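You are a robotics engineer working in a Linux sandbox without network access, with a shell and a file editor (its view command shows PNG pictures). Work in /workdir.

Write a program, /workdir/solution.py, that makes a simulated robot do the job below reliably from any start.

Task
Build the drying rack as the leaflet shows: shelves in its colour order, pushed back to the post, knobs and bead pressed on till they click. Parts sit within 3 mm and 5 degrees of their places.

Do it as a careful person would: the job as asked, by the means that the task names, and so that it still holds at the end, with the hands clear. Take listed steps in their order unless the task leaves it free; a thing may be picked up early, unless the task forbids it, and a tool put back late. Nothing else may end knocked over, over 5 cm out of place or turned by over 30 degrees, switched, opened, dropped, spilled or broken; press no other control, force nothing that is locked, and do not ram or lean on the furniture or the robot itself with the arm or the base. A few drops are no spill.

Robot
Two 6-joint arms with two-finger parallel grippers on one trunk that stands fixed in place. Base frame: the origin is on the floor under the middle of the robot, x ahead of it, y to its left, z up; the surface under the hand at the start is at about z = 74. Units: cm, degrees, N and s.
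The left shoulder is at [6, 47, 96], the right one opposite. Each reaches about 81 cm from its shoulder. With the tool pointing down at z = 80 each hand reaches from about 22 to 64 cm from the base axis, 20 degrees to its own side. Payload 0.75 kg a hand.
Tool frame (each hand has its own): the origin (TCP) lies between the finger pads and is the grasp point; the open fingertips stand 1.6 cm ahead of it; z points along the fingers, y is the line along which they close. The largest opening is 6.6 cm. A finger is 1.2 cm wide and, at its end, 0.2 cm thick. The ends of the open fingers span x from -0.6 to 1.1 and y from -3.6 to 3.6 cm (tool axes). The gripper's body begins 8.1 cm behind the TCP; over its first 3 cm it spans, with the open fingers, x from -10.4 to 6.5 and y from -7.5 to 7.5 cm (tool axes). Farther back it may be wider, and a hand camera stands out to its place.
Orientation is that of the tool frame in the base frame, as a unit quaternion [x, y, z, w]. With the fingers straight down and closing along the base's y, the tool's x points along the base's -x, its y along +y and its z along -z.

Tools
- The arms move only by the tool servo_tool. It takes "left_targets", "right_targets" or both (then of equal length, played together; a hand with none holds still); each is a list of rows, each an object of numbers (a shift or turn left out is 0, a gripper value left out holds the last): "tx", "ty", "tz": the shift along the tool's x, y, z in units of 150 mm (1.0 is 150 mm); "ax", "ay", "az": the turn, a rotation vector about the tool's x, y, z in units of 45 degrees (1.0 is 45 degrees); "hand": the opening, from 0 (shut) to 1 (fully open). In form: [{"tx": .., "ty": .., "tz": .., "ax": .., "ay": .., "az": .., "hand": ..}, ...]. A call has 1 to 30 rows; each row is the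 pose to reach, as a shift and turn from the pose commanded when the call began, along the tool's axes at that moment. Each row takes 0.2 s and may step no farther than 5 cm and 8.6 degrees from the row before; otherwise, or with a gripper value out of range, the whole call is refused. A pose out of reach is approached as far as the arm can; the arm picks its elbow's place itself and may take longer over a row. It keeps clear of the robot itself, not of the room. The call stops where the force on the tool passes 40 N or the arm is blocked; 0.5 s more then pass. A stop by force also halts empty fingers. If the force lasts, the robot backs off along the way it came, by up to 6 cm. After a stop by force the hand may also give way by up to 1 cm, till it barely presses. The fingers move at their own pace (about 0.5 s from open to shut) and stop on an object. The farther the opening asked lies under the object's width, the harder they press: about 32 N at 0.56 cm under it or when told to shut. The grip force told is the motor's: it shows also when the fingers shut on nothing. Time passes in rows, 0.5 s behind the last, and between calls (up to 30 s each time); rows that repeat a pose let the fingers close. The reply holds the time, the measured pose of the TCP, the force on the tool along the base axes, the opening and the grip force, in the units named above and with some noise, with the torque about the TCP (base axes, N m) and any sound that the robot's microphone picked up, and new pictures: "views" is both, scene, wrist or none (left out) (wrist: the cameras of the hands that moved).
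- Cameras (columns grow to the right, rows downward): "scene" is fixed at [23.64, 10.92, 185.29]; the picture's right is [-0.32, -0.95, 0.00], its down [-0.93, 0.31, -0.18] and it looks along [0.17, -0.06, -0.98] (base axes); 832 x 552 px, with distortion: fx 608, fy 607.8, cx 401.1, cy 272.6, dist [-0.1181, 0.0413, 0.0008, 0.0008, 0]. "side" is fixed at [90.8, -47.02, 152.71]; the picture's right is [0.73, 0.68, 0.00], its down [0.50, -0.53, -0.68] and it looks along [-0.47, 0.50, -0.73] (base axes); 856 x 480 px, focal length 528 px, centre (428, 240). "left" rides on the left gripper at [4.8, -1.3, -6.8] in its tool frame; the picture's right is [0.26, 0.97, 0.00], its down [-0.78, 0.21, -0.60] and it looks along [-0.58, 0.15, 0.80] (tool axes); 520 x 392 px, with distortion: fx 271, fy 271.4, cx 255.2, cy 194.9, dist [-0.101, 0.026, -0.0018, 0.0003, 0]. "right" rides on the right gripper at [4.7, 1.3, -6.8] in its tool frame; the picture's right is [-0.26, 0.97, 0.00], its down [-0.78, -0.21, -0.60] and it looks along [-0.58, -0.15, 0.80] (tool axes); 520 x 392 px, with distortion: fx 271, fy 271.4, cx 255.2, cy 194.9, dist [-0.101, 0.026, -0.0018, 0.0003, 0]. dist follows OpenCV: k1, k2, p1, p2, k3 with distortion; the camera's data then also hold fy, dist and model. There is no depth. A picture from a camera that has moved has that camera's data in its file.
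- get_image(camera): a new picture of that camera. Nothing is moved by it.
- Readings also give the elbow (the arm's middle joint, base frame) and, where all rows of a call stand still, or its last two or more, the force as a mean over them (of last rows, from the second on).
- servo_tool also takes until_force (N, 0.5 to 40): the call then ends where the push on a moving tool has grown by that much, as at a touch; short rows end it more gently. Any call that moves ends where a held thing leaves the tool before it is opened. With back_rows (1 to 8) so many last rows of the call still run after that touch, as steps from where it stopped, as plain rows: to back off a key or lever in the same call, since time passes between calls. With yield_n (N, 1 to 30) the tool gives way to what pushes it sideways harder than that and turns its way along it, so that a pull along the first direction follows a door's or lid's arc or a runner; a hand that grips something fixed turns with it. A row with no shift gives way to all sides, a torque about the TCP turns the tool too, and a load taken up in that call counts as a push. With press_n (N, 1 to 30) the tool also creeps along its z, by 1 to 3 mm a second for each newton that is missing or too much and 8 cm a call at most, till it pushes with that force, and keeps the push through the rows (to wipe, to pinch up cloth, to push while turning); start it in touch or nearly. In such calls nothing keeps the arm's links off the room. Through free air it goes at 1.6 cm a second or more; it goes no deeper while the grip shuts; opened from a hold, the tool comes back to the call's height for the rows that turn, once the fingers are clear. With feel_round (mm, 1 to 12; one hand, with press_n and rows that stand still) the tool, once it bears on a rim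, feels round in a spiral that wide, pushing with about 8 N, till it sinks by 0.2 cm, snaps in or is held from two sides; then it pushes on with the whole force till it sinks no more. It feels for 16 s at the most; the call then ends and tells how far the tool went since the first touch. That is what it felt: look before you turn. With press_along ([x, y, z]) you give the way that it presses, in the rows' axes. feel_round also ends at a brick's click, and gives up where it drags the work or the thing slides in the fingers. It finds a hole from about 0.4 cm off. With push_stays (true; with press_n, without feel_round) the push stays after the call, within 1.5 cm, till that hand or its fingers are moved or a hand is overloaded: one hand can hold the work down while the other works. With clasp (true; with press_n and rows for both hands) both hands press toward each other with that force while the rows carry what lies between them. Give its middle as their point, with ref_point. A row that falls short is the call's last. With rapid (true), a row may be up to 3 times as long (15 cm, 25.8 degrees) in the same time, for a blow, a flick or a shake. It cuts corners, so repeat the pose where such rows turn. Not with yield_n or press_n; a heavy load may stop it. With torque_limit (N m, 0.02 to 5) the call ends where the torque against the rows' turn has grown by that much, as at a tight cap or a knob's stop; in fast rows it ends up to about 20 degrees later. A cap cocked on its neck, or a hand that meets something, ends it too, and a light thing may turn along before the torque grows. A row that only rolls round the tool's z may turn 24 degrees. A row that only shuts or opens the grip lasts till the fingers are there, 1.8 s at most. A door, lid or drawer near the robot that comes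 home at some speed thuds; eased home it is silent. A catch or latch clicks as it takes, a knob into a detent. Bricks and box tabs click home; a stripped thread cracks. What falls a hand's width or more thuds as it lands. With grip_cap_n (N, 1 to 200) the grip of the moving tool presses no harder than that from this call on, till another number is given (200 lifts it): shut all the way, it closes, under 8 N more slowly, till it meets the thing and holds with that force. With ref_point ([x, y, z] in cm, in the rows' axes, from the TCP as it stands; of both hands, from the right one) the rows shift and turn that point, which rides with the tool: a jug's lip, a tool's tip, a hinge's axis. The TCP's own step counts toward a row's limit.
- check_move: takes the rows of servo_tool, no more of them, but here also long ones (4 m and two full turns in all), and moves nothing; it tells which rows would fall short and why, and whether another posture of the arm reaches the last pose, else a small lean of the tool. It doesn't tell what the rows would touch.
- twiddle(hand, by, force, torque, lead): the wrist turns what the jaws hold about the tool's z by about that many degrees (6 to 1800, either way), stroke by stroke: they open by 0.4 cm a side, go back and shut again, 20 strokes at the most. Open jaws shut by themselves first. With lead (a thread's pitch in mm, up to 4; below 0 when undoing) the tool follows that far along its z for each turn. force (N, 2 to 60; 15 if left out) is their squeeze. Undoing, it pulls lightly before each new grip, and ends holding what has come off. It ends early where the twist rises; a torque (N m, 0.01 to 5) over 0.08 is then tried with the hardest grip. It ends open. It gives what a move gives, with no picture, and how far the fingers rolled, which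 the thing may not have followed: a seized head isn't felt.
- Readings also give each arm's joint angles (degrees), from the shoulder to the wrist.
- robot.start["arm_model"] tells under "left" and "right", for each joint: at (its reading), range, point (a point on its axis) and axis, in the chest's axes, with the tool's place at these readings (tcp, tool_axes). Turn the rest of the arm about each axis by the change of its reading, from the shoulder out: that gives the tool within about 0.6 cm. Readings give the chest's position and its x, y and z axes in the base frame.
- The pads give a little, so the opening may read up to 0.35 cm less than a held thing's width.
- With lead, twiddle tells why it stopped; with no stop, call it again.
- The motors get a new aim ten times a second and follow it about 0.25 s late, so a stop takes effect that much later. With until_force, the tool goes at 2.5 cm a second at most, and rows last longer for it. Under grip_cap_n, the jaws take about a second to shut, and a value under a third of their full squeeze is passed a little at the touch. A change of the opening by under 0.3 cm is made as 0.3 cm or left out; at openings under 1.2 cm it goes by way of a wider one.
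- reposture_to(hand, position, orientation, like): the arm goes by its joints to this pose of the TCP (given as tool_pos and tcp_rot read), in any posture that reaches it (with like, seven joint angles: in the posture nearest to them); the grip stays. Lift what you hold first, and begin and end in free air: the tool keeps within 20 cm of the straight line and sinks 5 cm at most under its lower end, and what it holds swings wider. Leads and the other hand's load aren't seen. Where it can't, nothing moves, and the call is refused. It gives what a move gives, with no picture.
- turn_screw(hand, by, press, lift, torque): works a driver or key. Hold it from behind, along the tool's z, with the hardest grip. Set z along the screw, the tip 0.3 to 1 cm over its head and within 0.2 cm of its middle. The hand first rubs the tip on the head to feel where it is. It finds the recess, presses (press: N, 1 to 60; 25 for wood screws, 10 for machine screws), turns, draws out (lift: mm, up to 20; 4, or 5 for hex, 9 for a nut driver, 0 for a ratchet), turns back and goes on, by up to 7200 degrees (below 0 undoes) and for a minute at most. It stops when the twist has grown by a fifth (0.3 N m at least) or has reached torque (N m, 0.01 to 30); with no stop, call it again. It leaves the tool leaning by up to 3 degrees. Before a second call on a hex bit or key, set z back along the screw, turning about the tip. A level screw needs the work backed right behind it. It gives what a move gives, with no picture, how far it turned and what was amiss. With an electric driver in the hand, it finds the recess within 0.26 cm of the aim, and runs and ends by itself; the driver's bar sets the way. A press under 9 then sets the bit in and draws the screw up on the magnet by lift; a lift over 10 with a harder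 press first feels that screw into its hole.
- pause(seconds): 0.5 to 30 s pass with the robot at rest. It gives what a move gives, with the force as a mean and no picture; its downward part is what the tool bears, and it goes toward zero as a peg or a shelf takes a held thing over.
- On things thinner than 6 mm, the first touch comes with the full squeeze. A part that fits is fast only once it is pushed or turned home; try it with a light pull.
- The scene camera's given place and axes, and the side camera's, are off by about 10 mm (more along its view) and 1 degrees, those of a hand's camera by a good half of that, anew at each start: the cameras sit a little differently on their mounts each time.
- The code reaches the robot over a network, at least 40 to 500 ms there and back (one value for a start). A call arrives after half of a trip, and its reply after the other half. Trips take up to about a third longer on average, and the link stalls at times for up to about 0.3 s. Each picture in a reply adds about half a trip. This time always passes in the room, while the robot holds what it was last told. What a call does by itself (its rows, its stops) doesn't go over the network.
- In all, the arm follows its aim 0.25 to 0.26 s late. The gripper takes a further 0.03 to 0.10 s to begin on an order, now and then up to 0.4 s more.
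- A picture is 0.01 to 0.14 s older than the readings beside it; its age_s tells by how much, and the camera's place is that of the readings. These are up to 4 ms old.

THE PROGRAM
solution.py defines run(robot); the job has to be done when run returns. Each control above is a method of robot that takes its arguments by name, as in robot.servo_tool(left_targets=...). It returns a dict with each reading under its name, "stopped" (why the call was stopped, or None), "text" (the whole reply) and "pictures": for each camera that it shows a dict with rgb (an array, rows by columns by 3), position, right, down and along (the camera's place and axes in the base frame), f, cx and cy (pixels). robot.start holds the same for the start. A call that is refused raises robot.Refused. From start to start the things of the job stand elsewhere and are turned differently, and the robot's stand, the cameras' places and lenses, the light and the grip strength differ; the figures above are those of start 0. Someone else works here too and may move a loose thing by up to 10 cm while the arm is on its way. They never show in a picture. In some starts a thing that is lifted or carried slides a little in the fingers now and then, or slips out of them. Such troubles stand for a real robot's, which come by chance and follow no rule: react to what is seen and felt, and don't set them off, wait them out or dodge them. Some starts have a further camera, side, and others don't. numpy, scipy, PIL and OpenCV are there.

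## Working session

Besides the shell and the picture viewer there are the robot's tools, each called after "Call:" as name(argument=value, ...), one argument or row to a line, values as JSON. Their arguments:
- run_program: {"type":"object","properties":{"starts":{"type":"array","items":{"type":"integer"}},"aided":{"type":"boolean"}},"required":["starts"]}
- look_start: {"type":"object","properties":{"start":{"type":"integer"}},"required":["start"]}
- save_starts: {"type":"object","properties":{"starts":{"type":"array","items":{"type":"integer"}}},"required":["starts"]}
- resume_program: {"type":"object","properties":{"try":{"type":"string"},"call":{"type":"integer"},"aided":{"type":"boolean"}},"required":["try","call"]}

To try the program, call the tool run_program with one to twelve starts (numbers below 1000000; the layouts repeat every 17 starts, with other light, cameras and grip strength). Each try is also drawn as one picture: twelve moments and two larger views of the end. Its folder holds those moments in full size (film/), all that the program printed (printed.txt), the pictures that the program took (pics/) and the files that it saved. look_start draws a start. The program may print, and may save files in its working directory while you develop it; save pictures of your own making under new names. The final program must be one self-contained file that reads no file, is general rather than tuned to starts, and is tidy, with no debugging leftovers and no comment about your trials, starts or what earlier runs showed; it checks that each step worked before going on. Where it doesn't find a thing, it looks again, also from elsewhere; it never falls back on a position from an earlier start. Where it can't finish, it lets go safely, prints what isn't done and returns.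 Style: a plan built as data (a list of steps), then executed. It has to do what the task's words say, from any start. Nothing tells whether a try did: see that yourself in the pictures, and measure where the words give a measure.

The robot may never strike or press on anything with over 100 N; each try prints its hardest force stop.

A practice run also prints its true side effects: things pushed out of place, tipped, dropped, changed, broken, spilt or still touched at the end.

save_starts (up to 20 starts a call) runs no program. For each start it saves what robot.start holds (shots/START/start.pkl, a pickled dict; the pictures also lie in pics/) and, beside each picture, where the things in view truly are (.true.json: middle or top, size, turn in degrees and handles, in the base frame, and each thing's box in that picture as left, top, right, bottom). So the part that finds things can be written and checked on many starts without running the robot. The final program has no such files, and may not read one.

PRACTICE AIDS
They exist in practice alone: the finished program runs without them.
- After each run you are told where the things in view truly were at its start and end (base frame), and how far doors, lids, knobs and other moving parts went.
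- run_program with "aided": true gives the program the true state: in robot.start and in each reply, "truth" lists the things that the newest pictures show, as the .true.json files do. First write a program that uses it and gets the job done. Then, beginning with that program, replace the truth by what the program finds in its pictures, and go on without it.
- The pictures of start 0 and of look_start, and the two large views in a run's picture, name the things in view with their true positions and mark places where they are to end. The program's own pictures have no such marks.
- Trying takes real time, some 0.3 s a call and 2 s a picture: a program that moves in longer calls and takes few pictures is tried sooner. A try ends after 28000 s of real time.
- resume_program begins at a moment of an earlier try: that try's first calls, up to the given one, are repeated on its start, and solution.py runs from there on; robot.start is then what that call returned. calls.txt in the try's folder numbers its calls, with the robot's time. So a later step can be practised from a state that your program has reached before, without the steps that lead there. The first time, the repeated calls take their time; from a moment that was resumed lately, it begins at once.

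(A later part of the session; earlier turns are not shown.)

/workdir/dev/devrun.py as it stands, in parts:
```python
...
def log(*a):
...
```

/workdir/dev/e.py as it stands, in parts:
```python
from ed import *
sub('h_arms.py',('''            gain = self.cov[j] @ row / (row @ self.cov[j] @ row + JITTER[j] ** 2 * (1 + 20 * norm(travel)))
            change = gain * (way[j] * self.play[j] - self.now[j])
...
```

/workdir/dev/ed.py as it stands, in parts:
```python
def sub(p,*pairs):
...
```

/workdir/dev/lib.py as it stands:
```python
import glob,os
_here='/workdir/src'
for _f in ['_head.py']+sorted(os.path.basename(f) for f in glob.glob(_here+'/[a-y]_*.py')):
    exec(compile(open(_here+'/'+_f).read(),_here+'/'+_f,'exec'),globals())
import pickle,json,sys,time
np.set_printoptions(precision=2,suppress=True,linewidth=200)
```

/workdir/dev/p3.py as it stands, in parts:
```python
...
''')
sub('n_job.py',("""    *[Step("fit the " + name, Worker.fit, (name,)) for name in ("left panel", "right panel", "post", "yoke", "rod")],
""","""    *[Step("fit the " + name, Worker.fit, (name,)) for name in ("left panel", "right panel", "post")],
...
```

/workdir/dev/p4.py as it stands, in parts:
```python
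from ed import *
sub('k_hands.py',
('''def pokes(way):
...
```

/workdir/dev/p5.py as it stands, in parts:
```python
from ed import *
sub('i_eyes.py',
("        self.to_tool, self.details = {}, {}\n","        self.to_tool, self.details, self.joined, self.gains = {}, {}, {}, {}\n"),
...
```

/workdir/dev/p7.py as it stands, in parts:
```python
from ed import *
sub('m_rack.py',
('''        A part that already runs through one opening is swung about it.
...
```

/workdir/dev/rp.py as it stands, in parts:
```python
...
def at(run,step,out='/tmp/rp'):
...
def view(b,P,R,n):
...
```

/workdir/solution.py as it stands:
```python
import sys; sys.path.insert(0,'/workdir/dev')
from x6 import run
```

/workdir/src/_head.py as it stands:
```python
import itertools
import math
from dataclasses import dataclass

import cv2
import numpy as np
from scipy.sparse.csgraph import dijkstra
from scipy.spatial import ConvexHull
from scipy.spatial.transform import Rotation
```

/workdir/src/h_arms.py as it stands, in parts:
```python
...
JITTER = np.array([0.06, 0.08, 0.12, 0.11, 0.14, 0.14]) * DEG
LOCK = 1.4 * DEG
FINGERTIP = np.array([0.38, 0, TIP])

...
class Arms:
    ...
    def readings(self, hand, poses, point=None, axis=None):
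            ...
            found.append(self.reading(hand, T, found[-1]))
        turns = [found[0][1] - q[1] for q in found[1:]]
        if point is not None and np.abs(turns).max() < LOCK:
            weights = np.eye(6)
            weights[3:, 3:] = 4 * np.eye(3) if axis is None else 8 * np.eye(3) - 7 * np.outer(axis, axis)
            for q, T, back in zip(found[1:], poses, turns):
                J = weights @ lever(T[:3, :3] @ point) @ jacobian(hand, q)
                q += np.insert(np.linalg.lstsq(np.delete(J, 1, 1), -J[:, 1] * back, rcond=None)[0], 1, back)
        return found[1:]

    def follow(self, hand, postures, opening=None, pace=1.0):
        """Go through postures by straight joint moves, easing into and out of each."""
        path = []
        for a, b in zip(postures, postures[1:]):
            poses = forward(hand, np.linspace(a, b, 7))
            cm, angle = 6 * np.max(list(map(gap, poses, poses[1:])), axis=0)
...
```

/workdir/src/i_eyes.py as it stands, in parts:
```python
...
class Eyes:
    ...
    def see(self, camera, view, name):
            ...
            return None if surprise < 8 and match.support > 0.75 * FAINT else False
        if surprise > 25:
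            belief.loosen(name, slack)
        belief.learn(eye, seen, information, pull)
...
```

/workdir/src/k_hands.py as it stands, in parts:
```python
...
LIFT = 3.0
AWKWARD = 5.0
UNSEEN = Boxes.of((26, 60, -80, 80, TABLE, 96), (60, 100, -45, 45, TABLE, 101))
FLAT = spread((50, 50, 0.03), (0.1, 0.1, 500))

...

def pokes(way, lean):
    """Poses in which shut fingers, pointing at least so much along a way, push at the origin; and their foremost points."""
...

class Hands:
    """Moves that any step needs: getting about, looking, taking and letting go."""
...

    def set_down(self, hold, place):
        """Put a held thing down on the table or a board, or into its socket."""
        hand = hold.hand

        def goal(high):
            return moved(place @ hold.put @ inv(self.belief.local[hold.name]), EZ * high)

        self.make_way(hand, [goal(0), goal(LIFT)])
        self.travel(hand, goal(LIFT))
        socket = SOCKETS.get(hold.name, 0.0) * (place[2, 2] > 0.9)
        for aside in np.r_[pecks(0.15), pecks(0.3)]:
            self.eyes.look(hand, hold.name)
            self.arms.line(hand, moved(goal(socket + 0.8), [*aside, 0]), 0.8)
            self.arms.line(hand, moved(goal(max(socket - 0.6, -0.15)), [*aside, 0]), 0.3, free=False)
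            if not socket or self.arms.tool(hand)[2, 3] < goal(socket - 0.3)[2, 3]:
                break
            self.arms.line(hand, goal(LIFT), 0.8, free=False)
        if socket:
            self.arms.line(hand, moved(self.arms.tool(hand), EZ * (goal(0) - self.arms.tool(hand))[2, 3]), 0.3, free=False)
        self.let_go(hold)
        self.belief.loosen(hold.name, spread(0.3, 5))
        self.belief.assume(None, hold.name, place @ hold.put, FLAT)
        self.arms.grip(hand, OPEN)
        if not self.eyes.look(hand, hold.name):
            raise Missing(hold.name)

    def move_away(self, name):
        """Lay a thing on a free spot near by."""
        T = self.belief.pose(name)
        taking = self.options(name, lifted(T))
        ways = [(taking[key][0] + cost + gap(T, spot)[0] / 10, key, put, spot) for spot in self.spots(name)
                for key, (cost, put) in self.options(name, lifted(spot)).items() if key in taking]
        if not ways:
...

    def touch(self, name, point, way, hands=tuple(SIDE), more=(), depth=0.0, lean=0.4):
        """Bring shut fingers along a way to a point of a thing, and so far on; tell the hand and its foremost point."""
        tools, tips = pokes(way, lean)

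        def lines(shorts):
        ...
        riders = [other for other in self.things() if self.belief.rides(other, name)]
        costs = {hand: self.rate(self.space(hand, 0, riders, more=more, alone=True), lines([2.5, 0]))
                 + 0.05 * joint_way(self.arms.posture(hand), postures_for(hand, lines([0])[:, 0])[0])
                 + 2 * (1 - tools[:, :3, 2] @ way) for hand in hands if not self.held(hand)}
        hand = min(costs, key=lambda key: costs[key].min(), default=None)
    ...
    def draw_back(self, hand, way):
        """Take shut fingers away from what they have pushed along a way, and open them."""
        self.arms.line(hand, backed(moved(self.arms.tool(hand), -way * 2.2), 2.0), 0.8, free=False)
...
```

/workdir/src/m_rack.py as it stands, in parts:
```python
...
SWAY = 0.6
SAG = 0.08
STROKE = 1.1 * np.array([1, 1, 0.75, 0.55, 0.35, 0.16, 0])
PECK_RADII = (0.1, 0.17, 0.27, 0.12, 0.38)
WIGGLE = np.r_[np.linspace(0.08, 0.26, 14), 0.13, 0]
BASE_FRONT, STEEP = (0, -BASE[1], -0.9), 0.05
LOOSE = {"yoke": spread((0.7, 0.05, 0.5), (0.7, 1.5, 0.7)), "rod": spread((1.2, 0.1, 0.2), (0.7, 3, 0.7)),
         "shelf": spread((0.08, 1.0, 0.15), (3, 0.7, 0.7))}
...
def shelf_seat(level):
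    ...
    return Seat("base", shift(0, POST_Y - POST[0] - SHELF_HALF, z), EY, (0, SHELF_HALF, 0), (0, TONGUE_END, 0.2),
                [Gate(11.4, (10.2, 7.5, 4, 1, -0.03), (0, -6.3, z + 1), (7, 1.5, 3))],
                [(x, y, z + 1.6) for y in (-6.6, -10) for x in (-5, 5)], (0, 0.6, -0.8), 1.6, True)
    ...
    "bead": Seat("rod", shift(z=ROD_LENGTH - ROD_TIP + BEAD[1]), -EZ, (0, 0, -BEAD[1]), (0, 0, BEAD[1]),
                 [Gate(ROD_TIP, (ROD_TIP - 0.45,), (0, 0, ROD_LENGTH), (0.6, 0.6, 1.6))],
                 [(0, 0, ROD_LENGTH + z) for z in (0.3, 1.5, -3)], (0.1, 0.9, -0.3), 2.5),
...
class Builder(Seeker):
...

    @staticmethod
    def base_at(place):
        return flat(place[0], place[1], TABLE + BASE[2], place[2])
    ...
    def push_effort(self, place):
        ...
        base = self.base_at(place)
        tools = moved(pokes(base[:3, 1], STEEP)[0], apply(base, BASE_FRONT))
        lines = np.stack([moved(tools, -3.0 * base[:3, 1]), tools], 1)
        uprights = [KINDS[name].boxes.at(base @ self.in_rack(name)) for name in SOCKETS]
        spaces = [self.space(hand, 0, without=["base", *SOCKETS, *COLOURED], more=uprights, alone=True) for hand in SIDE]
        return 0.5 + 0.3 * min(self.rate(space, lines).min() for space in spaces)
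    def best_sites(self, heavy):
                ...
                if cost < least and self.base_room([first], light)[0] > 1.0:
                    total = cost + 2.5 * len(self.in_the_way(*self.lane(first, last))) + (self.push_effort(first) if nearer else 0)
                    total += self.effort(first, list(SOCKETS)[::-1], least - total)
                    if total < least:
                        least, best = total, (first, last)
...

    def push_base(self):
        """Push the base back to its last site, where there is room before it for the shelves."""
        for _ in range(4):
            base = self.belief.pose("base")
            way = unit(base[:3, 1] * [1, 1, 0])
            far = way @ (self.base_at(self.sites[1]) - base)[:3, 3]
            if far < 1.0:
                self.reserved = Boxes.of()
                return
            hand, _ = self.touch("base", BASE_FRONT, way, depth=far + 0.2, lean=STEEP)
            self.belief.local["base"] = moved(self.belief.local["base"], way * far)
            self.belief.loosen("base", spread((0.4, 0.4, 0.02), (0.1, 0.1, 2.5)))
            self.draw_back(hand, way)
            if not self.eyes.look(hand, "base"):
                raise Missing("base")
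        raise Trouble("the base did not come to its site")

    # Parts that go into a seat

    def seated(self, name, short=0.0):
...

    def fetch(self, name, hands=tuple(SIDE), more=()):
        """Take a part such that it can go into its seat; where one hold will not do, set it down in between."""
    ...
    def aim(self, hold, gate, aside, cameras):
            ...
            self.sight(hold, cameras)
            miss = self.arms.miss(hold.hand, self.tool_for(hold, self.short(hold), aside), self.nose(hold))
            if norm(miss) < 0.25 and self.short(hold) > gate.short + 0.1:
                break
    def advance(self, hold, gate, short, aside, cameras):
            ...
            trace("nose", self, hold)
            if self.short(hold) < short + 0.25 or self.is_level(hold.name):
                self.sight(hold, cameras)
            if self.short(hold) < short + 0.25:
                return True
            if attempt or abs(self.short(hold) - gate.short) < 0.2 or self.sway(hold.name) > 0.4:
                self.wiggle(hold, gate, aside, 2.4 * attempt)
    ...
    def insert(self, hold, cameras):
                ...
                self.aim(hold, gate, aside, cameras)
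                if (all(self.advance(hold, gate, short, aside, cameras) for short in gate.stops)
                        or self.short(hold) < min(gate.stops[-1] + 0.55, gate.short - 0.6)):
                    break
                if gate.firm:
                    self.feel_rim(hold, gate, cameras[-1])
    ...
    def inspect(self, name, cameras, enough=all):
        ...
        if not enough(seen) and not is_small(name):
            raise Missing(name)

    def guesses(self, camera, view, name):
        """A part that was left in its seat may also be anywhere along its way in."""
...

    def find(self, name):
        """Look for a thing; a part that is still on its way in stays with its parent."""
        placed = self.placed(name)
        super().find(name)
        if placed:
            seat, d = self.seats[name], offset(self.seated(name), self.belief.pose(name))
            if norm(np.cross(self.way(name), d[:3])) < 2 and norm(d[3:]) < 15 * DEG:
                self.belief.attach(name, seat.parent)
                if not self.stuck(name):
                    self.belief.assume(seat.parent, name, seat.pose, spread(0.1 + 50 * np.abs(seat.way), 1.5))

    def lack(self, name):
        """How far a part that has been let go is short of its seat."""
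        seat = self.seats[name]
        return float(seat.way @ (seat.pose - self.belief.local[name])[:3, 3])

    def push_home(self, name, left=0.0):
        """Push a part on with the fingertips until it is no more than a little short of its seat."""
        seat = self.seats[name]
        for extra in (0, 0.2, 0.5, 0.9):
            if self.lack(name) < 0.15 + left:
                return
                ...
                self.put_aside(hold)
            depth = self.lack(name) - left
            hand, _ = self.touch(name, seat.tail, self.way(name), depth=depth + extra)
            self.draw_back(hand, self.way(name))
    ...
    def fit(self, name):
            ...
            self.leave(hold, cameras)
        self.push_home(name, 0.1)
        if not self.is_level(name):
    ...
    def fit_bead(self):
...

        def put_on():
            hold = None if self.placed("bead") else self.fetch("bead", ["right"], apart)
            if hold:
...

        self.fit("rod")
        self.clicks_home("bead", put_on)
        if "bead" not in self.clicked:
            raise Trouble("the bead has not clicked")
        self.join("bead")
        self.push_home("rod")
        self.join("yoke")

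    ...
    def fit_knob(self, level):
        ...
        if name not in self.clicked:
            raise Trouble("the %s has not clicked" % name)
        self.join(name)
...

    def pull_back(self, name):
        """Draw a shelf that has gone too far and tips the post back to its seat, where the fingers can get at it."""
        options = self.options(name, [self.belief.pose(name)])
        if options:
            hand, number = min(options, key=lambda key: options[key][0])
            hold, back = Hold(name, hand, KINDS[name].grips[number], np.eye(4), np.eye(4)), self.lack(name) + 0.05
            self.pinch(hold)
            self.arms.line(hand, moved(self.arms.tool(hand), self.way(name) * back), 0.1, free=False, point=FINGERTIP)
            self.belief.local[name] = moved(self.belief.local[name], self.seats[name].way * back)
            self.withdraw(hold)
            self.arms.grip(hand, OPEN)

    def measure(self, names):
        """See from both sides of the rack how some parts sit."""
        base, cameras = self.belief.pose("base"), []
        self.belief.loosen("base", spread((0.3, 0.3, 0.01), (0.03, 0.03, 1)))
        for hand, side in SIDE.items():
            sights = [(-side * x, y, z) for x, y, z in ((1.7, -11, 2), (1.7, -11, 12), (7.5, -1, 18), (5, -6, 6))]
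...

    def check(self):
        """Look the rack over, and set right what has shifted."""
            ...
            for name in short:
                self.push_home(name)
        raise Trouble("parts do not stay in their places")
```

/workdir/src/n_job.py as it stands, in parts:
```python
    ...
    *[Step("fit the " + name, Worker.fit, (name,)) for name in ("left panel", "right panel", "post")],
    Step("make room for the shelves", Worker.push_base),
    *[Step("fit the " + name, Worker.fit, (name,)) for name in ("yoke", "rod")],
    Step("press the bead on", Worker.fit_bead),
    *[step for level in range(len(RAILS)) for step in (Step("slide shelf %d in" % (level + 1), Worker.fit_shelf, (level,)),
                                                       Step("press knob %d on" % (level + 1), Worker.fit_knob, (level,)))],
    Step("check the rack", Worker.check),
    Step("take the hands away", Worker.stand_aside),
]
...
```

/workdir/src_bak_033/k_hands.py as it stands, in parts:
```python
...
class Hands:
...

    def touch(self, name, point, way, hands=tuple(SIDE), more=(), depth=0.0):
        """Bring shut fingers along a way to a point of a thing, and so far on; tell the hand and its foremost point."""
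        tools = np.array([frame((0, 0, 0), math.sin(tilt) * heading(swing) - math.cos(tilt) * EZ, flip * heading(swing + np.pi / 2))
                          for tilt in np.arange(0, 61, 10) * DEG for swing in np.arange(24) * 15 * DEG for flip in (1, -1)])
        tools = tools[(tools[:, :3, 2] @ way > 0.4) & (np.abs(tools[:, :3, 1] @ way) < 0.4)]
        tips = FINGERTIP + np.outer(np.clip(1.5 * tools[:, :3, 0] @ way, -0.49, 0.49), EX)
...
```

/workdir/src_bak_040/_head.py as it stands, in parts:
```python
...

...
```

```bash
cd /workdir/dev; cat > e44.py <<'E'
from ed import *
between('k_hands.py','def pokes(','class Hands','''def pokes(way, opening):
    """Poses in which the fingers push at the origin along a way, and their foremost points. Open ones have to be square to it."""
    tools = np.array([frame((0, 0, 0), math.sin(tilt) * heading(swing) - math.cos(tilt) * EZ, flip * heading(swing + np.pi / 2))
                      for tilt in np.r_[0:20:5, 20:61:10] * DEG for flip in (1, -1)
                      for swing in math.atan2(way[1], way[0]) + np.arange(24) * 15 * DEG])
    tools = tools[(tools[:, :3, 2] @ way > 0.05) & (np.abs(tools[:, :3, 1] @ way) < (0.1 if opening else 0.4))]
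    tips = FINGERTIP + np.outer(np.clip(1.5 * tools[:, :3, 0] @ way, -0.49, 0.49), EX)
    tools[:, :3, 3] = -np.einsum("nij,nj->ni", tools[:, :3, :3], tips)
    return tools, tips


''')
sub('k_hands.py',
('''    def touch(self, name, point, way, hands=tuple(SIDE), more=(), depth=0.0, lean=0.4):
        """Bring shut fingers along a way to a point of a thing, and so far on; tell the hand and its foremost point."""
        tools, tips = pokes(way, lean)
''','''    def touch(self, name, point, way, hands=tuple(SIDE), more=(), depth=0.0):
        """Bring the fingertips along a way to a point of a thing, and so far on; tell the hand and its foremost point."""
        opening = STRADDLE.get(name, 0.0)
        tools, tips = pokes(way, opening)
'''),
('self.rate(self.space(hand, 0, riders, more=more, alone=True), lines([2.5, 0]))','self.rate(self.space(hand, opening, riders, more=more, alone=True), lines([2.5, 0]))'),
('+ 2 * (1 - tools[:, :3, 2] @ way) for hand','+ np.interp(tools[:, :3, 2] @ way, (0, 0.4, 1), (6, 1.2, 0)) for hand'),
('''            raise Missing(name)
        self.arms.grip(hand, 0)
''','''            raise Missing(name)
        self.arms.grip(hand, opening)
'''),
('Take shut fingers away','Take the fingers away'),
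('AWKWARD = 5.0\n','AWKWARD = 5.0\nSTRADDLE = {"base": OPEN, "rod": 0.9, "bead": 0.9}\n'),
)
between('k_hands.py','    def set_down(','    def move_away','''    def set_down(self, hold, place):
        """Put a held thing down on the table or a board, or into its socket."""
        hand = hold.hand

        def goal(high):
            return moved(place @ hold.put @ inv(self.belief.local[hold.name]), EZ * high)

        def lower(high, aside):
            self.arms.line(hand, moved(goal(high), [*aside, 0]), 0.3, free=False)
            return self.eyes.look(hand, hold.name) and self.arms.tool(hand)[2, 3] < goal(high + 0.4)[2, 3]

        self.make_way(hand, [goal(0), goal(LIFT)])
        self.travel(hand, goal(LIFT))
        socket = SOCKETS.get(hold.name, 0.0) * (place[2, 2] > 0.9)
        for aside in np.r_[pecks(0.15), pecks(0.3)]:
            self.eyes.look(hand, hold.name)
            self.arms.line(hand, moved(goal(socket + 0.8), [*aside, 0]), 0.8)
            if not socket:
                self.arms.line(hand, goal(-0.15), 0.3, free=False)
            if not socket or (lower(socket - 0.7, aside) and lower(0.1, aside)):
                break
            self.arms.line(hand, goal(LIFT), 0.8, free=False)
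        else:
            raise Trouble("the %s does not go into its holder" % hold.name)
        self.let_go(hold)
        self.belief.loosen(hold.name, spread(0.3, 5))
        self.belief.assume(None, hold.name, place @ hold.put, FLAT)
        self.arms.grip(hand, OPEN)
        if not self.eyes.look(hand, hold.name):
            raise Missing(hold.name)

''')
between('h_arms.py','        turns = [found[0][1]','    def follow','''        turns = [found[0][1] - q[1] for q in found[1:]]
        if point is not None and np.abs(turns).max() * max(math.sin(found[0][2] - STRETCHED), 0.3) < LOCK:
            weights = np.eye(6)
            weights[3:, 3:] = 4 * np.eye(3) if axis is None else 8 * np.eye(3) - 7 * np.outer(axis, axis)
            for q, back in zip(found[1:], turns):
                wanted = forward(hand, q)
                rows = weights @ lever(wanted[:3, :3] @ point)
                q[1] += back
                for _ in range(3):
                    J = np.delete(rows @ jacobian(hand, q), 1, 1)
                    q += np.insert(np.linalg.lstsq(J, rows @ offset(forward(hand, q), wanted), rcond=None)[0], 1, 0)
        return found[1:]

''')
sub('h_arms.py',('LOCK = 1.4 * DEG\n','LOCK, STRETCHED = 1.4 * DEG, 11.3 * DEG\n'),
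('''    @staticmethod
    def strained(''','''    def creep(self, hand, goal, point, step, within):
        """Take a point of the tool to its goal against friction, aiming farther each time that it falls short."""
        aim, way = goal, unit(self.miss(hand, goal, point))
        for _ in range(4):
            self.line(hand, aim, step, free=False, point=point)
            miss = self.miss(hand, goal, point)
            if way @ miss < within:
                break
            aim = moved(aim, miss * min(0.8, 1 / norm(miss)))

    @staticmethod
    def strained('''))
between('m_rack.py','    def push_base(','    # Parts that go into a seat','''    def push_base(self):
        """Push the base back to its last site, where there is room before it for the shelves. Open fingers keep it square."""
        site = self.base_at(self.sites[1])
        way = site[:3, 1]
        for _ in range(4):
            if way @ (site - self.belief.pose("base"))[:3, 3] < 0.9:
                self.reserved = Boxes.of()
                return
            hand, tip = self.touch("base", BASE_FRONT, way)
            tool = self.arms.tool(hand)
            self.arms.creep(hand, moved(tool, apply(site, BASE_FRONT) - apply(tool, tip)), tip, 0.25, 0.3)
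            self.belief.local["base"] = moved(site, (apply(self.arms.tool(hand), tip) - apply(site, BASE_FRONT)) * [1, 1, 0])
            self.belief.loosen("base", spread((0.5, 0.3, 0.02), (0.1, 0.1, 2.5)))
            self.draw_back(hand, way)
            if not self.eyes.look(hand, "base"):
                raise Missing("base")
        raise Trouble("the base did not come to its site")

''')
sub('m_rack.py',
('BASE_FRONT, STEEP = (0, -BASE[1], -0.9), 0.05\n','BASE_FRONT = (0, -BASE[1], -0.9)\nPIVOTED = spread((0.03, 0.005, 0.03), (0.1, 2, 0.1))\n'),
('pokes(base[:3, 1], STEEP)[0]','pokes(base[:3, 1], OPEN)[0]'),
('spaces = [self.space(hand, 0, without','spaces = [self.space(hand, OPEN, without'),
('''                    total = cost + 2.5 * len(self.in_the_way(*self.lane(first, last))) + (self.push_effort(first) if nearer else 0)
''','''                    total = cost + 2.5 * len(self.in_the_way(*self.lane(first, last)))
                    total += self.push_effort(first) + 3 * max(1.8 - self.base_room([last], light)[0], 0) if nearer else 0
'''),
('[Gate(ROD_TIP, (ROD_TIP - 0.45,),','[Gate(ROD_TIP, (ROD_TIP - 0.7,),'),
('''            if self.short(hold) < short + 0.25 or self.is_level(hold.name):
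                self.sight(hold, cameras)
            if self.short(hold) < short + 0.25:
                return True
            if attempt''','''            if self.short(hold) > short + 0.25 and gate.firm:
                self.belief.loosen(hold.name, self.eyes.in_fingers(hold.name, PIVOTED))
            self.sight(hold, cameras)
            if self.short(hold) < short + 0.25:
                return True
            if attempt'''),
('''            miss = self.arms.miss(hold.hand, self.tool_for(hold, self.short(hold), aside), self.nose(hold))
            if norm(miss) < 0.25 and self.short(hold) > gate.short + 0.1:''','''            if self.beside(hold, aside) < 0.25 and self.short(hold) > gate.short + 0.1:'''),
('''    def fetch(self''','''    def beside(self, hold, aside=(0, 0)):
        """How far the part's nose is beside where it is wanted."""
        return norm(self.arms.miss(hold.hand, self.tool_for(hold, self.short(hold), aside), self.nose(hold)))

    def fetch(self'''),
('''                if (all(self.advance(hold, gate, short, aside, cameras) for short in gate.stops)
                        or self.short(hold) < min(gate.stops[-1] + 0.55, gate.short - 0.6)):
                    break
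''','''                inside = (all(self.advance(hold, gate, short, aside, cameras) for short in gate.stops)
                          or self.short(hold) < min(gate.stops[-1] + (1.0 if gate.firm else 0.55), gate.short - 0.6))
                if inside and (not is_small(hold.name) or self.beside(hold) < 0.35):
                    break
'''),
('''    def push_home(self, name, left=0.0):
        """Push a part on with the fingertips until it is no more than a little short of its seat."""
        seat = self.seats[name]
        for extra in (0, 0.2, 0.5, 0.9):
            if self.lack(name) < 0.15 + left:''','''    def push_home(self, name, within=0.25):
        """Push a part on with the fingertips until it is no more than a little short of its seat."""
        seat = self.seats[name]
        for extra in (0, 0.2, 0.5, 0.9):
            if self.lack(name) < within:'''),
('depth = self.lack(name) - left\n','depth = self.lack(name) - SHY * seat.slides\n'),
('self.push_home(name, 0.1)','self.push_home(name)'),
('''        self.push_home("rod")
''','''        self.push_home("rod", 0.15)
'''),
('SAG = 0.08\n','SAG = 0.08\nSHY = 0.09\n'),
('(10.2, 7.5, 4, 1, -0.03)','(10.2, 7.5, 4, 1, 0.04)'),
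('raise Trouble("the bead has not clicked")','raise Missing("bead", "has not clicked")'),
('raise Trouble("the %s has not clicked" % name)','raise Missing(name, "has not clicked")'),
)
between('m_rack.py','    def find(self, name):','    def lack(','''    def find(self, name):
        """Look for a thing. A part that is still on its way in stays with its parent, as does a small one that lies nowhere else."""
        if not self.placed(name):
            return super().find(name)
        seat = self.seats[name]
        try:
            super().find(name)
        except Trouble:
            if not is_small(name):
                raise
            self.belief.put(name, seat.before(0.3), spread(0.2, 3), seat.parent)
        d = offset(self.seated(name), self.belief.pose(name))
        if norm(np.cross(self.way(name), d[:3])) < 2 and norm(d[3:]) < 15 * DEG and not (is_small(name) and norm(d[:3]) > 2):
            self.belief.attach(name, seat.parent)
            if not self.stuck(name):
                self.belief.assume(seat.parent, name, seat.pose, spread(0.1 + 50 * np.abs(seat.way), 1.5))

''')
between('m_rack.py','''        def put_on():
            hold = None if''','        self.fit("rod")\n','''        def back_rod():
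            depth = self.lack("rod") - 0.15
            points = dict([self.touch("rod", self.seats["rod"].tail, -way, ["left"], apart, depth)])
            self.belief.local["rod"] = moved(self.belief.local["rod"], self.seats["rod"].way * max(depth, 0))
            return points

        def put_on():
            hold = self.fetch("bead", ["right"], apart)
            self.aim(hold, self.seats["bead"].gates[0], (0, 0), self.bring(hold))
            backing = back_rod()
            self.insert(hold, ["right"])
            self.press("bead", {"right": self.nose(hold), **backing}, 4)
            self.leave(hold, ["right"])
            self.draw_back("left", -way)

        def press_end():
            backing = back_rod()
            _, tip = self.touch("bead", self.seats["bead"].tail, way, ["right"], apart)
            self.press("bead", {"right": tip, **backing}, 30)
            self.draw_back("right", way)
            self.draw_back("left", -way)

''')
sub('m_rack.py',('''        self.clicks_home("bead", put_on)
        if "bead" not''','''        for action in (press_end,) if self.placed("bead") else (put_on, press_end):
            self.clicks_home("bead", action)
            self.inspect("rod", ["left"])
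        if "bead" not'''))
between('m_rack.py','    def pull_back(','    def measure(','''    def pull_back(self, name):
        """Draw a shelf that has gone too far and tips the post back to its seat; False if the fingers cannot get at it."""
        options, arms, way = self.options(name, [self.belief.pose(name)]), self.arms, self.way(name)
        if not options:
            return False
        hand, number = min(options, key=lambda key: options[key][0])
        hold = Hold(name, hand, KINDS[name].grips[number], np.eye(4), np.eye(4))
        self.pinch(hold)
        back = self.lack(name) - SHY
        arms.creep(hand, moved(arms.tool(hand), way * back), FINGERTIP, 0.1, SHY)
        self.belief.local[name] = moved(self.belief.local[name], self.seats[name].way * back)
        arms.line(hand, arms.tool(hand), free=False)
        self.withdraw(hold)
        arms.grip(hand, OPEN)
        return True

''')
between('m_rack.py','    def check(',None,'''    def check(self, level):
        """Look the rack over, and set right what has shifted. The lower a shelf is, the more it tips the post by going too far."""
        shelves = {colour + " shelf": min((z + POST_DEPTH) / 10, 1) for colour, z in zip(self.colours, RAILS[:level + 1])}
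        for within in (0.17, 0.19, 0.21, 0.23, 0.26):
            self.measure([*shelves, "rod"])
            wrong = [name for name in (*shelves, "rod") if abs(self.lack(name)) > within]
            pulled = [name for name in shelves if self.lack(name) < -within * shelves[name] and self.pull_back(name)]
            if not wrong and not pulled:
                return
            for name in wrong:
                self.push_home(name, within)
        raise Trouble("parts do not stay in their places")
''')
sub('n_job.py',('''Step("press knob %d on" % (level + 1), Worker.fit_knob, (level,)))],
    Step("check the rack", Worker.check),
''','''Step("press knob %d on" % (level + 1), Worker.fit_knob, (level,)),
                                                       Step("check the rack up to shelf %d" % (level + 1), Worker.check, (level,)))],
'''),
('''    Step("make room for the shelves", Worker.push_base),
''','''    Step("push the base back", Worker.push_base),
'''),
('''Worker.fit_bead),
''','''Worker.fit_bead),
    Step("make room for the shelves", Worker.push_base),
'''))
sub('i_eyes.py',('''        if surprise > 25:
''','''        if name == "bead" and not held and overlap(view, name, match.pose) < 0.35:
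            return False
        if surprise > 25:
'''))
E
python e44.py; sed -n 90,95p devrun.py; cat t74.py; cat fk.sh; cat t13.py; sed -n 1,155p ../src/f_belief.py
```

```text
    n=int(os.path.basename(path)[3:6]); R=begin(robot,n); b=pickle.load(open(path,'rb')); b.arms.robot=b.eyes.robot=R; b.belief.__dict__.setdefault("seen_from",{}); b.eyes.__dict__.setdefault("details",{}); b.eyes.__dict__.setdefault("slack",{}); b.__dict__.setdefault('clicked',set()); b.arms.__dict__.setdefault('clicks',0); b.fixed=[FURNITURE]; b.__dict__.setdefault('clutter',Boxes.of()); b.__dict__.setdefault('decoys',[]); b.__dict__.setdefault('overhead',['scene']); b.arms.read(R.start); return b
def finish():
    pickle.dump(CALLS,open('calls.pkl','wb'))
SHORT={'look over the table':'survey','read the leaflet':'leaflet','set the base straight':'base','press the bead on':'bead','make room for the shelves':'push','check the rack':'check','take the hands away':'end'}
for i,c in enumerate(COLOURS): SHORT['slide shelf %d in'%(i+1)]=c+' shelf'; SHORT['press knob %d on'%(i+1)]=c+' knob'
def short(step): return SHORT.get(step.text,step.text.replace('fit the ',''))
import glob,re,os,sys,collections
R=collections.defaultdict(list)
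for d in sorted(glob.glob('/workdir/runs/03[3469]*')+glob.glob('/workdir/runs/04[01]*')):
    if not os.path.exists(d+'/log.txt'): continue
    sees=[]; lastnose=None
    L=open(d+'/log.txt').read().split('\n')
    for i,l in enumerate(L):
        m=re.search(r'see (\w+) (bead|\w+ knob) sup (\S+) n (\d+) far (\d+) sur (\d+)',l)
        if m: sees.append((int(l[:4]),m[2],float(m[3]),int(m[6])))
        if 'miss poke' in l and sees and int(l[:4])-sees[-1][0]<7: R['poke '+sees[-1][1][-4:]].append(sees[-1][2:])
        m=re.search(r'seat (bead|\w+ knob)',l)
        if m: R['seat '+m[1][-4:]].append(tuple(s[2] for s in sees if int(l[:4])-s[0]<2))
        if ' nose ' in l and ' see ' not in l: lastnose=[float(x) for x in re.findall(r'-?\d+\.\d*',l.split('nose')[1])[:3]]; at=int(l[:4])
        if 'press 2 ' in l and int(l[:4])-at<3:
            import math; R['nose '+sees[-1][1][-4:]].append((round(math.hypot(*lastnose[1:]),2),lastnose[0]))
for k,v in R.items(): print(k,len(v),str(sorted(v)).replace('0.','.').replace(', ',' '))
cd /workdir/dev; S=${1:-t13}; sed 's#/tmp/fk#/tmp/fk2#g' $S.py > /workdir/dev/_b.py; python $S.py 0 1 2 3 4 5 6 7 8 > /tmp/a.txt 2>&1 & python _b.py 9 10 11 12 13 14 15 16 > /tmp/b.txt 2>&1; wait; cat /tmp/a.txt /tmp/b.txt | sed "s/'//g; s/ shelf//g; s/ panel//g; s/left/L/g; s/right/R/g"
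from fake import *
import re
os.makedirs('/tmp/fk',exist_ok=True); os.chdir('/tmp/fk')
for layout in map(int,sys.argv[1:]):
    t0=time.time(); b=make(layout)
    if 'red knob' not in b.belief.local: b.belief.put('red knob',flat(30,-55,74.9,0),spread(.1,1))
    for i,c in enumerate(COLOURS): b.seats[c+' shelf']=shelf_seat(i); b.seats[c+' knob']=knob_seat(c)
    def press(name,points,most,course=None):
        if name in b.holds: b.along(b.holds[name],[0.2,0])
        if most==30 or name not in ('bead','red knob','blue knob'): b.arms.clicks+=1
    b.press=press
    steps(b,PLAN[2:]); L=open('log.txt').read().split('\n')
    N=[l[l.index('note')+5:] for l in L if 'note' in l]
    B=b.belief.pose('base')
    print(layout,'%.0fs'%(time.time()-t0),'site %.0f %.0f %.0f'%(*B[:2,3],yaw_of(B)/DEG+90),[n[5:] for n in N if n.startswith('site cost')],[re.sub(r' grip \d+| stops 2|choice |cost ','',n) for n in N if n.startswith('choice') and (float(n.split('cost ')[1].split()[0])>2 or 'stops 2' not in n)],[l[12:] for l in L if 'TROUBLE' in l or 'Error' in l][:2],[l for l in L if 'FAKE' in l][:1],flush=True)
# ------------------------------------------------------------ what is where


def spread(cm, degrees):
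    """Covariance of a pose from its standard deviations, each one number or three."""
    return np.diag(np.r_[np.ones(3) * cm, np.ones(3) * degrees * DEG] ** 2)


def twice(R):
    return np.kron(np.eye(2), R)


def lever(arm):
    """How the nudge of a frame shows at a point that rides with it, so far from its origin."""
    L = np.eye(6)
    L[:3, 3:] = -skew(arm)
    return L


class Belief:
    """A Kalman filter over the errors of both arms and the poses of cameras and things.

    Each camera and thing is a frame whose pose is kept relative to its parent: the room (None),
    a hand or another thing.
    """

    JOINT_ERRORS = np.array([1.0, 1.3, 1.5, 1.8, 2.0, 1.8, 0.4]) * DEG
    BUILD_ERRORS = np.r_[[0.1] * 3, [0.3 * DEG] * 2, [0.2] * 3]
    DRIFT = np.r_[[0.06] * 3, [0.17 * DEG] * 3]

    def __init__(self):
        self.cov = np.zeros((0, 0))
        self.slots, self.local, self.parent, self.errors, self.joints, self.seen_from = {}, {}, {}, {}, {}, {}
        for hand in SIDE:
            sigma = np.r_[self.JOINT_ERRORS, self.BUILD_ERRORS, self.DRIFT]
            self.errors[hand] = np.zeros(len(sigma))
            self.reserve(hand, np.diag(sigma ** 2))

    def reserve(self, name, cov):
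        if name not in self.slots:
            self.slots[name] = slice(len(self.cov), len(self.cov) + len(cov))
            self.cov = np.pad(self.cov, (0, len(cov)))
        slot = self.slots[name]
        self.cov[slot], self.cov[:, slot] = 0, 0
        self.cov[slot, slot] = cov

    def put(self, name, T, cov, parent=None):
        self.reserve(name, cov)
        self.local[name], self.parent[name] = T, parent
        self.seen_from[name] = {}

    def loosen(self, name, cov):
        """Allow for the thing having moved; cov is along its parent's axes."""
        self.cov[self.slots[name], self.slots[name]] += cov

    def fade(self, slot, kept, cov):
        """Let passing errors, whose covariance in the long run is cov, keep only a share of what they were."""
        self.cov[slot] *= kept
        self.cov[:, slot] *= kept
        self.cov[slot, slot] += cov * (1 - kept * kept)

    def arm_moved(self, hand, q):
        """Take new joint readings; what the model of the errors leaves out fades with the way gone."""
        if hand in self.joints:
            kept = math.exp(-(norm((q - self.joints[hand]) * [1.5, 1.5, 1, 0.6, 0.8, 0.5]) / 0.9))
            stop = self.slots[hand].stop
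            self.errors[hand][-6:] *= kept
            self.fade(slice(stop - 6, stop), kept, np.diag(self.DRIFT ** 2))
        self.joints[hand] = q

    def likeness(self, name, camera, cov):
        """The frame in which a camera sees a thing: a little off, by cov, and much alike from one place."""
        key, eye = name + " to the " + camera, self.pose(camera, name)[:3, 3]
        places = self.seen_from.setdefault(name, {})
        if camera not in places:
            self.put(key, np.eye(4), cov, name)
        kept = math.exp(-4 * norm(eye - places.get(camera, eye)) / norm(eye))
        self.fade(self.slots[key], kept, cov)
        self.local[key], places[camera] = blend(np.eye(4), self.local[key], kept), eye
        return key

    def error_terms(self, hand, q):
        """How the errors turn the joints, and how the rest of them nudge the tool."""
        by_joint = np.c_[np.eye(6), np.eye(6)[2] * (math.sin(q[1] + q[2]) * 2 - 1.5)]
        T, rest = forward(hand, q), np.zeros((6, 14))
        rest[:3, :3], rest[3:, 3:5], rest[:3, 5:8], rest[:, 8:] = T[:3, :3], T[:3, :2], np.eye(3), np.eye(6)
        return by_joint, rest

    def reading_for(self, hand, T, near):
        """The joint readings at which the tool truly is at T, or None if it cannot get there."""
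        by_joint, rest = self.error_terms(hand, near)
        errors = self.errors[hand]
        q = inverse(hand, nudge(T, -rest @ errors[7:]), near)
        return None if q is None else q - by_joint @ errors[:7]

    def world(self, name):
        """The pose of a frame in the room, and its change with each number of the filter."""
        J = np.zeros((6, len(self.cov)))
        if name is None:
            return np.eye(4), J
        if name in SIDE:
            by_joint, rest = self.error_terms(name, self.joints[name])
            q = self.joints[name] + by_joint @ self.errors[name][:7]
            J[:, self.slots[name]] = np.c_[jacobian(name, q) @ by_joint, rest]
            return nudge(forward(name, q), rest @ self.errors[name][7:]), J
        P, J = self.world(self.parent[name])
        T = P @ self.local[name]
        J = lever(T[:3, 3] - P[:3, 3]) @ J
        J[:, self.slots[name]] += twice(P[:3, :3])
        return T, J

    def relative(self, origin, name):
        (A, JA), (B, JB) = self.world(origin), self.world(name)
        return inv(A) @ B, twice(A[:3, :3].T) @ (JB - lever(B[:3, 3] - A[:3, 3]) @ JA)

    def pose(self, name, origin=None):
        return self.relative(origin, name)[0]

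    def doubt(self, name, origin=None):
        J = self.relative(origin, name)[1]
        return J @ self.cov @ J.T

    def attach(self, name, parent):
        """From now on the thing rides with another parent."""
        T, J = self.relative(parent, name)
        self.cov[self.slots[name]] = J @ self.cov
        self.cov[:, self.slots[name]] = self.cov @ J.T
        self.local[name], self.parent[name] = T, parent

    def learn(self, origin, name, information, pull):
        """Take a measurement of a relative pose: pull is its information times its offset from the belief."""
        J = self.relative(origin, name)[1]
        link = J @ self.cov
        gain = link.T @ np.linalg.inv(np.eye(6) + information @ link @ J.T)
        self.cov -= gain @ information @ link
        self.cov = (self.cov + self.cov.T) / 2
        change = gain @ pull
        for key, slot in self.slots.items():
            if key in SIDE:
                self.errors[key] += change[slot]
            else:
                self.local[key] = nudge(self.local[key], change[slot])

    def assume(self, origin, name, T, cov):
        """Take it that the thing lies at T, as nearly as cov tells."""
        information = np.linalg.inv(cov)
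        self.learn(origin, name, information, information @ offset(self.pose(name, origin), T))

    def rides(self, name, other):
        """Whether the frame is the other one or rides with it."""
        return name == other or (name in self.parent and self.rides(self.parent[name], other))

    def holder(self, name):
        """The hand that the thing rides with, if any."""
        return next((hand for hand in SIDE if self.rides(name, hand)), None)
```

```bash
cd /workdir/dev; sed -i "s/'make room for the shelves':'push','check the rack':'check'/'push the base back':'push','make room for the shelves':'room'/; s/^for i,c in enumerate(COLOURS): SHORT\['slide/for i,c in enumerate(COLOURS): SHORT['check the rack up to shelf %d'%(i+1)]='check%d'%(i+1); SHORT['slide/" devrun.py; cat > t80.py <<'E'
from rp import *
import devrun
for run in sys.argv[1:]:
    b,P,R=at(run,'bead'); out=[]
    L=open(f'/workdir/runs/{run}/log.txt').read().split('\n'); held=False
    for l in L:
        if 'note grip bead' in l: held=True
        if '  press ' in l: held=False
        if ' see ' in l and ' bead sup' in l and not held and int(l[:4])>P.n:
            n=int(l[:4]); cam,v=view(b,P,R,n); best=None
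            for T in (b.belief.pose('bead'),b.seated('bead',0.3),b.seated('bead',0.9),b.seated('bead',-0.4)):
                T=inv(b.belief.pose(cam+' camera'))@T
                m=fit_shape(v,KINDS['bead'].shape,T,spread(0.4,3),b.eyes.screens(cam,['bead'])) if T[2,3]>3 and norm(T[:3,3])<19 else None
                if m and (best is None or m.support>best.support): best=m
            out.append('%d %s/%.2f ov %.2f'%(n,l.split('sup ')[1][:4],best.support,overlap(v,'bead',best.pose)) if best else '%d none'%n)
    print(run,'; '.join(out[:9]))
E
python t80.py 041_start76 041_start77 041_start79 041_start82 041_start85 041_start86 040_start67 040_start74 040_start75 040_start80 039_start62 039_start65; time python t13.py 11
```

```text
041_start76 225 0.85/0.87 ov 0.95; 259 0.91/0.92 ov 0.95; 261 0.85/0.86 ov 0.73
041_start77 315 0.85/0.88 ov 0.94; 353 0.88/0.89 ov 0.96; 355 0.88/0.89 ov 0.67; 418 0.51/0.54 ov 0.00; 462 0.43/0.50 ov 0.00; 547 0.41/0.47 ov 0.00; 629 0.45/0.47 ov 0.00; 694 0.51/0.54 ov 0.00; 757 0.45/0.54 ov 0.00
041_start79 216 0.85/0.86 ov 0.94; 246 0.91/0.92 ov 0.93; 248 0.87/0.89 ov 0.93
041_start82 243 0.74/0.77 ov 0.96; 273 0.93/0.93 ov 0.93; 275 0.90/0.91 ov 0.79
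041_start85 277 0.35/0.35 ov 0.00; 287 0.87/0.36 ov 0.00; 289 none; 291 none; 325 0.95/0.95 ov 0.95; 327 0.88/0.88 ov 0.94; 360 0.42/0.44 ov 0.00; 384 0.30/0.33 ov 0.00; 396 none
041_start86 305 0.83/0.85 ov 0.95; 337 0.42/0.61 ov 0.00; 339 0.29/0.54 ov 0.00; 353 0.90/0.33 ov 0.00; 355 0.68/0.55 ov 0.00; 357 none; 408 0.88/0.89 ov 0.95; 410 0.88/0.91 ov 0.68
040_start67 354 0.85/0.87 ov 0.95; 389 0.90/0.90 ov 0.94; 391 0.85/0.86 ov 0.93
040_start74 383 0.88/0.91 ov 0.92; 419 0.95/0.96 ov 0.91; 421 0.86/0.89 ov 0.92
040_start75 256 0.85/0.87 ov 0.89; 288 0.91/0.90 ov 0.91; 290 0.88/0.89 ov 0.89
040_start80 380 0.85/0.87 ov 0.96; 409 0.91/0.89 ov 0.93; 411 0.88/0.89 ov 0.93
11 40s site 45 5 -1 ['cost 16.4 nearer 4 []'] ['blue shelf left 0.2 stops 3', 'yellow shelf left 4.1', 'red shelf right 0.0 stops 3'] [] []Traceback (most recent call last):
  File "/workdir/dev/t80.py", line 10, in <module>
    n=int(l[:4]); cam,v=view(b,P,R,n); best=None
                        ~~~~^^^^^^^^^
  File "/workdir/dev/rp.py", line 32, in view
    skip(b,P,R,n-1); P.n=R.n=n-1; cam=P.C[n][2]['camera']; return cam,b.eyes.picture(cam)
                                                                      ~~~~~~~~~~~~~~^^^^^
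  File "/workdir/src/i_eyes.py", line 27, in picture
    reply = self.robot.get_image(camera=camera)
  File "/workdir/dev/devrun.py", line 10, in g
    r=f(**kw); s.n+=1
  File "/workdir/dev/rp.py", line 16, in get_image
    def get_image(s,**kw): return s.step('get_image',**kw)
                                  ~~~~~~^^^^^^^^^^^^^^^^^^
  File "/workdir/dev/rp.py", line 15, in step
    return dict(c[3],pictures={kw['camera']:s.pic(s.n)} if kind=='get_image' else {})
                                            ~~~~~^^^^^
  File "/workdir/dev/rp.py", line 12, in pic
    p=json.load(open(s.pics[n][:-3]+'json')); p['rgb']=cv2.imread(s.pics[n])[...,::-1].copy(); return p
                     ~~~~~~^^^
KeyError: 489

real	0m40.272s
user	0m38.311s
sys	0m2.152s
```

```bash
cd /workdir/dev; sed -i 's/overlap(view, name, match.pose) < 0.35/overlap(view, name, match.pose) < 0.25/' ../src/i_eyes.py; timeout 575 bash fk.sh
```

```text
0 44s site 45 3 8 [cost 9.7 nearer 4 []] [green R 0.1 stops 3] [] []
1 55s site 45 5 -0 [cost 21.4 nearer 4 []] [blue L 0.1 stops 3, green R 0.2 stops 3, yellow L 3.3, red R 0.0 stops 3] [] []
2 36s site 45 4 8 [cost 13.0 nearer 4 []] [blue L 0.0 stops 3, blue knob L 3.9 stops 3, blue knob L 5.6, green R 3.2] [] []
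3 42s site 45 9 7 ["cost 18.2 nearer 0 [red]"] [yoke R 3.1, blue L 0.1 stops 3, green R 3.6, yellow knob L 2.8, red R 0.0 stops 3] [] []
4 39s site 45 5 -0 [cost 14.3 nearer 4 []] [blue L 0.1 stops 3, red R 3.9] [] []
5 88s site 45 -11 -6 [cost 21.8 nearer 4 []] [post R 2.6, blue L 0.0 stops 3, yellow L 0.0 stops 3] [] []
6 71s site 47 -4 0 ["cost 17.1 nearer 7 [blue]"] [post L 4.3] [] []
7 54s site 47 1 1 ["cost 9.7 nearer 7 [blue]"] [blue L 0.2 stops 3] [] []
8 43s site 45 5 -0 [cost 21.0 nearer 4 []] [blue L 0.2 stops 3, green R 0.1 stops 3, yellow L 4.1, red R 0.0 stops 3] [] []
9 75s site 45 -1 0 [cost 17.7 nearer 4 []] [post L 3.0, blue L 0.0 stops 3, yellow L 3.0] [] []
10 64s site 45 -1 0 [cost 16.2 nearer 4 []] [post L 3.0, green R 1.2 stops 3, green knob R 8.4 stops 3, green knob R 4.6] [] []
11 37s site 45 5 -1 [cost 16.4 nearer 4 []] [blue L 0.2 stops 3, yellow L 4.1, red R 0.0 stops 3] [] []
12 61s site 45 -1 0 [cost 17.1 nearer 4 []] [post L 3.1, blue L 2.5, green R 0.1 stops 3, yellow knob L 2.1] [] []
13 74s site 47 0 0 [cost 13.1 nearer 7 []] [post L 2.1, blue L 0.0 stops 3] [] []
14 79s site 46 -7 -24 [cost 16.4 nearer 0 []] [rod L 2.9, blue L 0.0 stops 3, yellow knob L 2.3] [] []
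15 66s site 45 -1 -0 [cost 20.0 nearer 4 []] [post L 3.1, blue L 0.0 stops 3, green R 1.9 stops 3] [] []
16 61s site 45 -1 0 [cost 14.6 nearer 4 []] [post L 3.1, blue L 3.7] [] []
```

```bash
cd /workdir/dev; python mk.py; cp -r ../src ../src_bak_044; wc -l ../solution.py
```

```text
3339 lines
3338 ../solution.py
```

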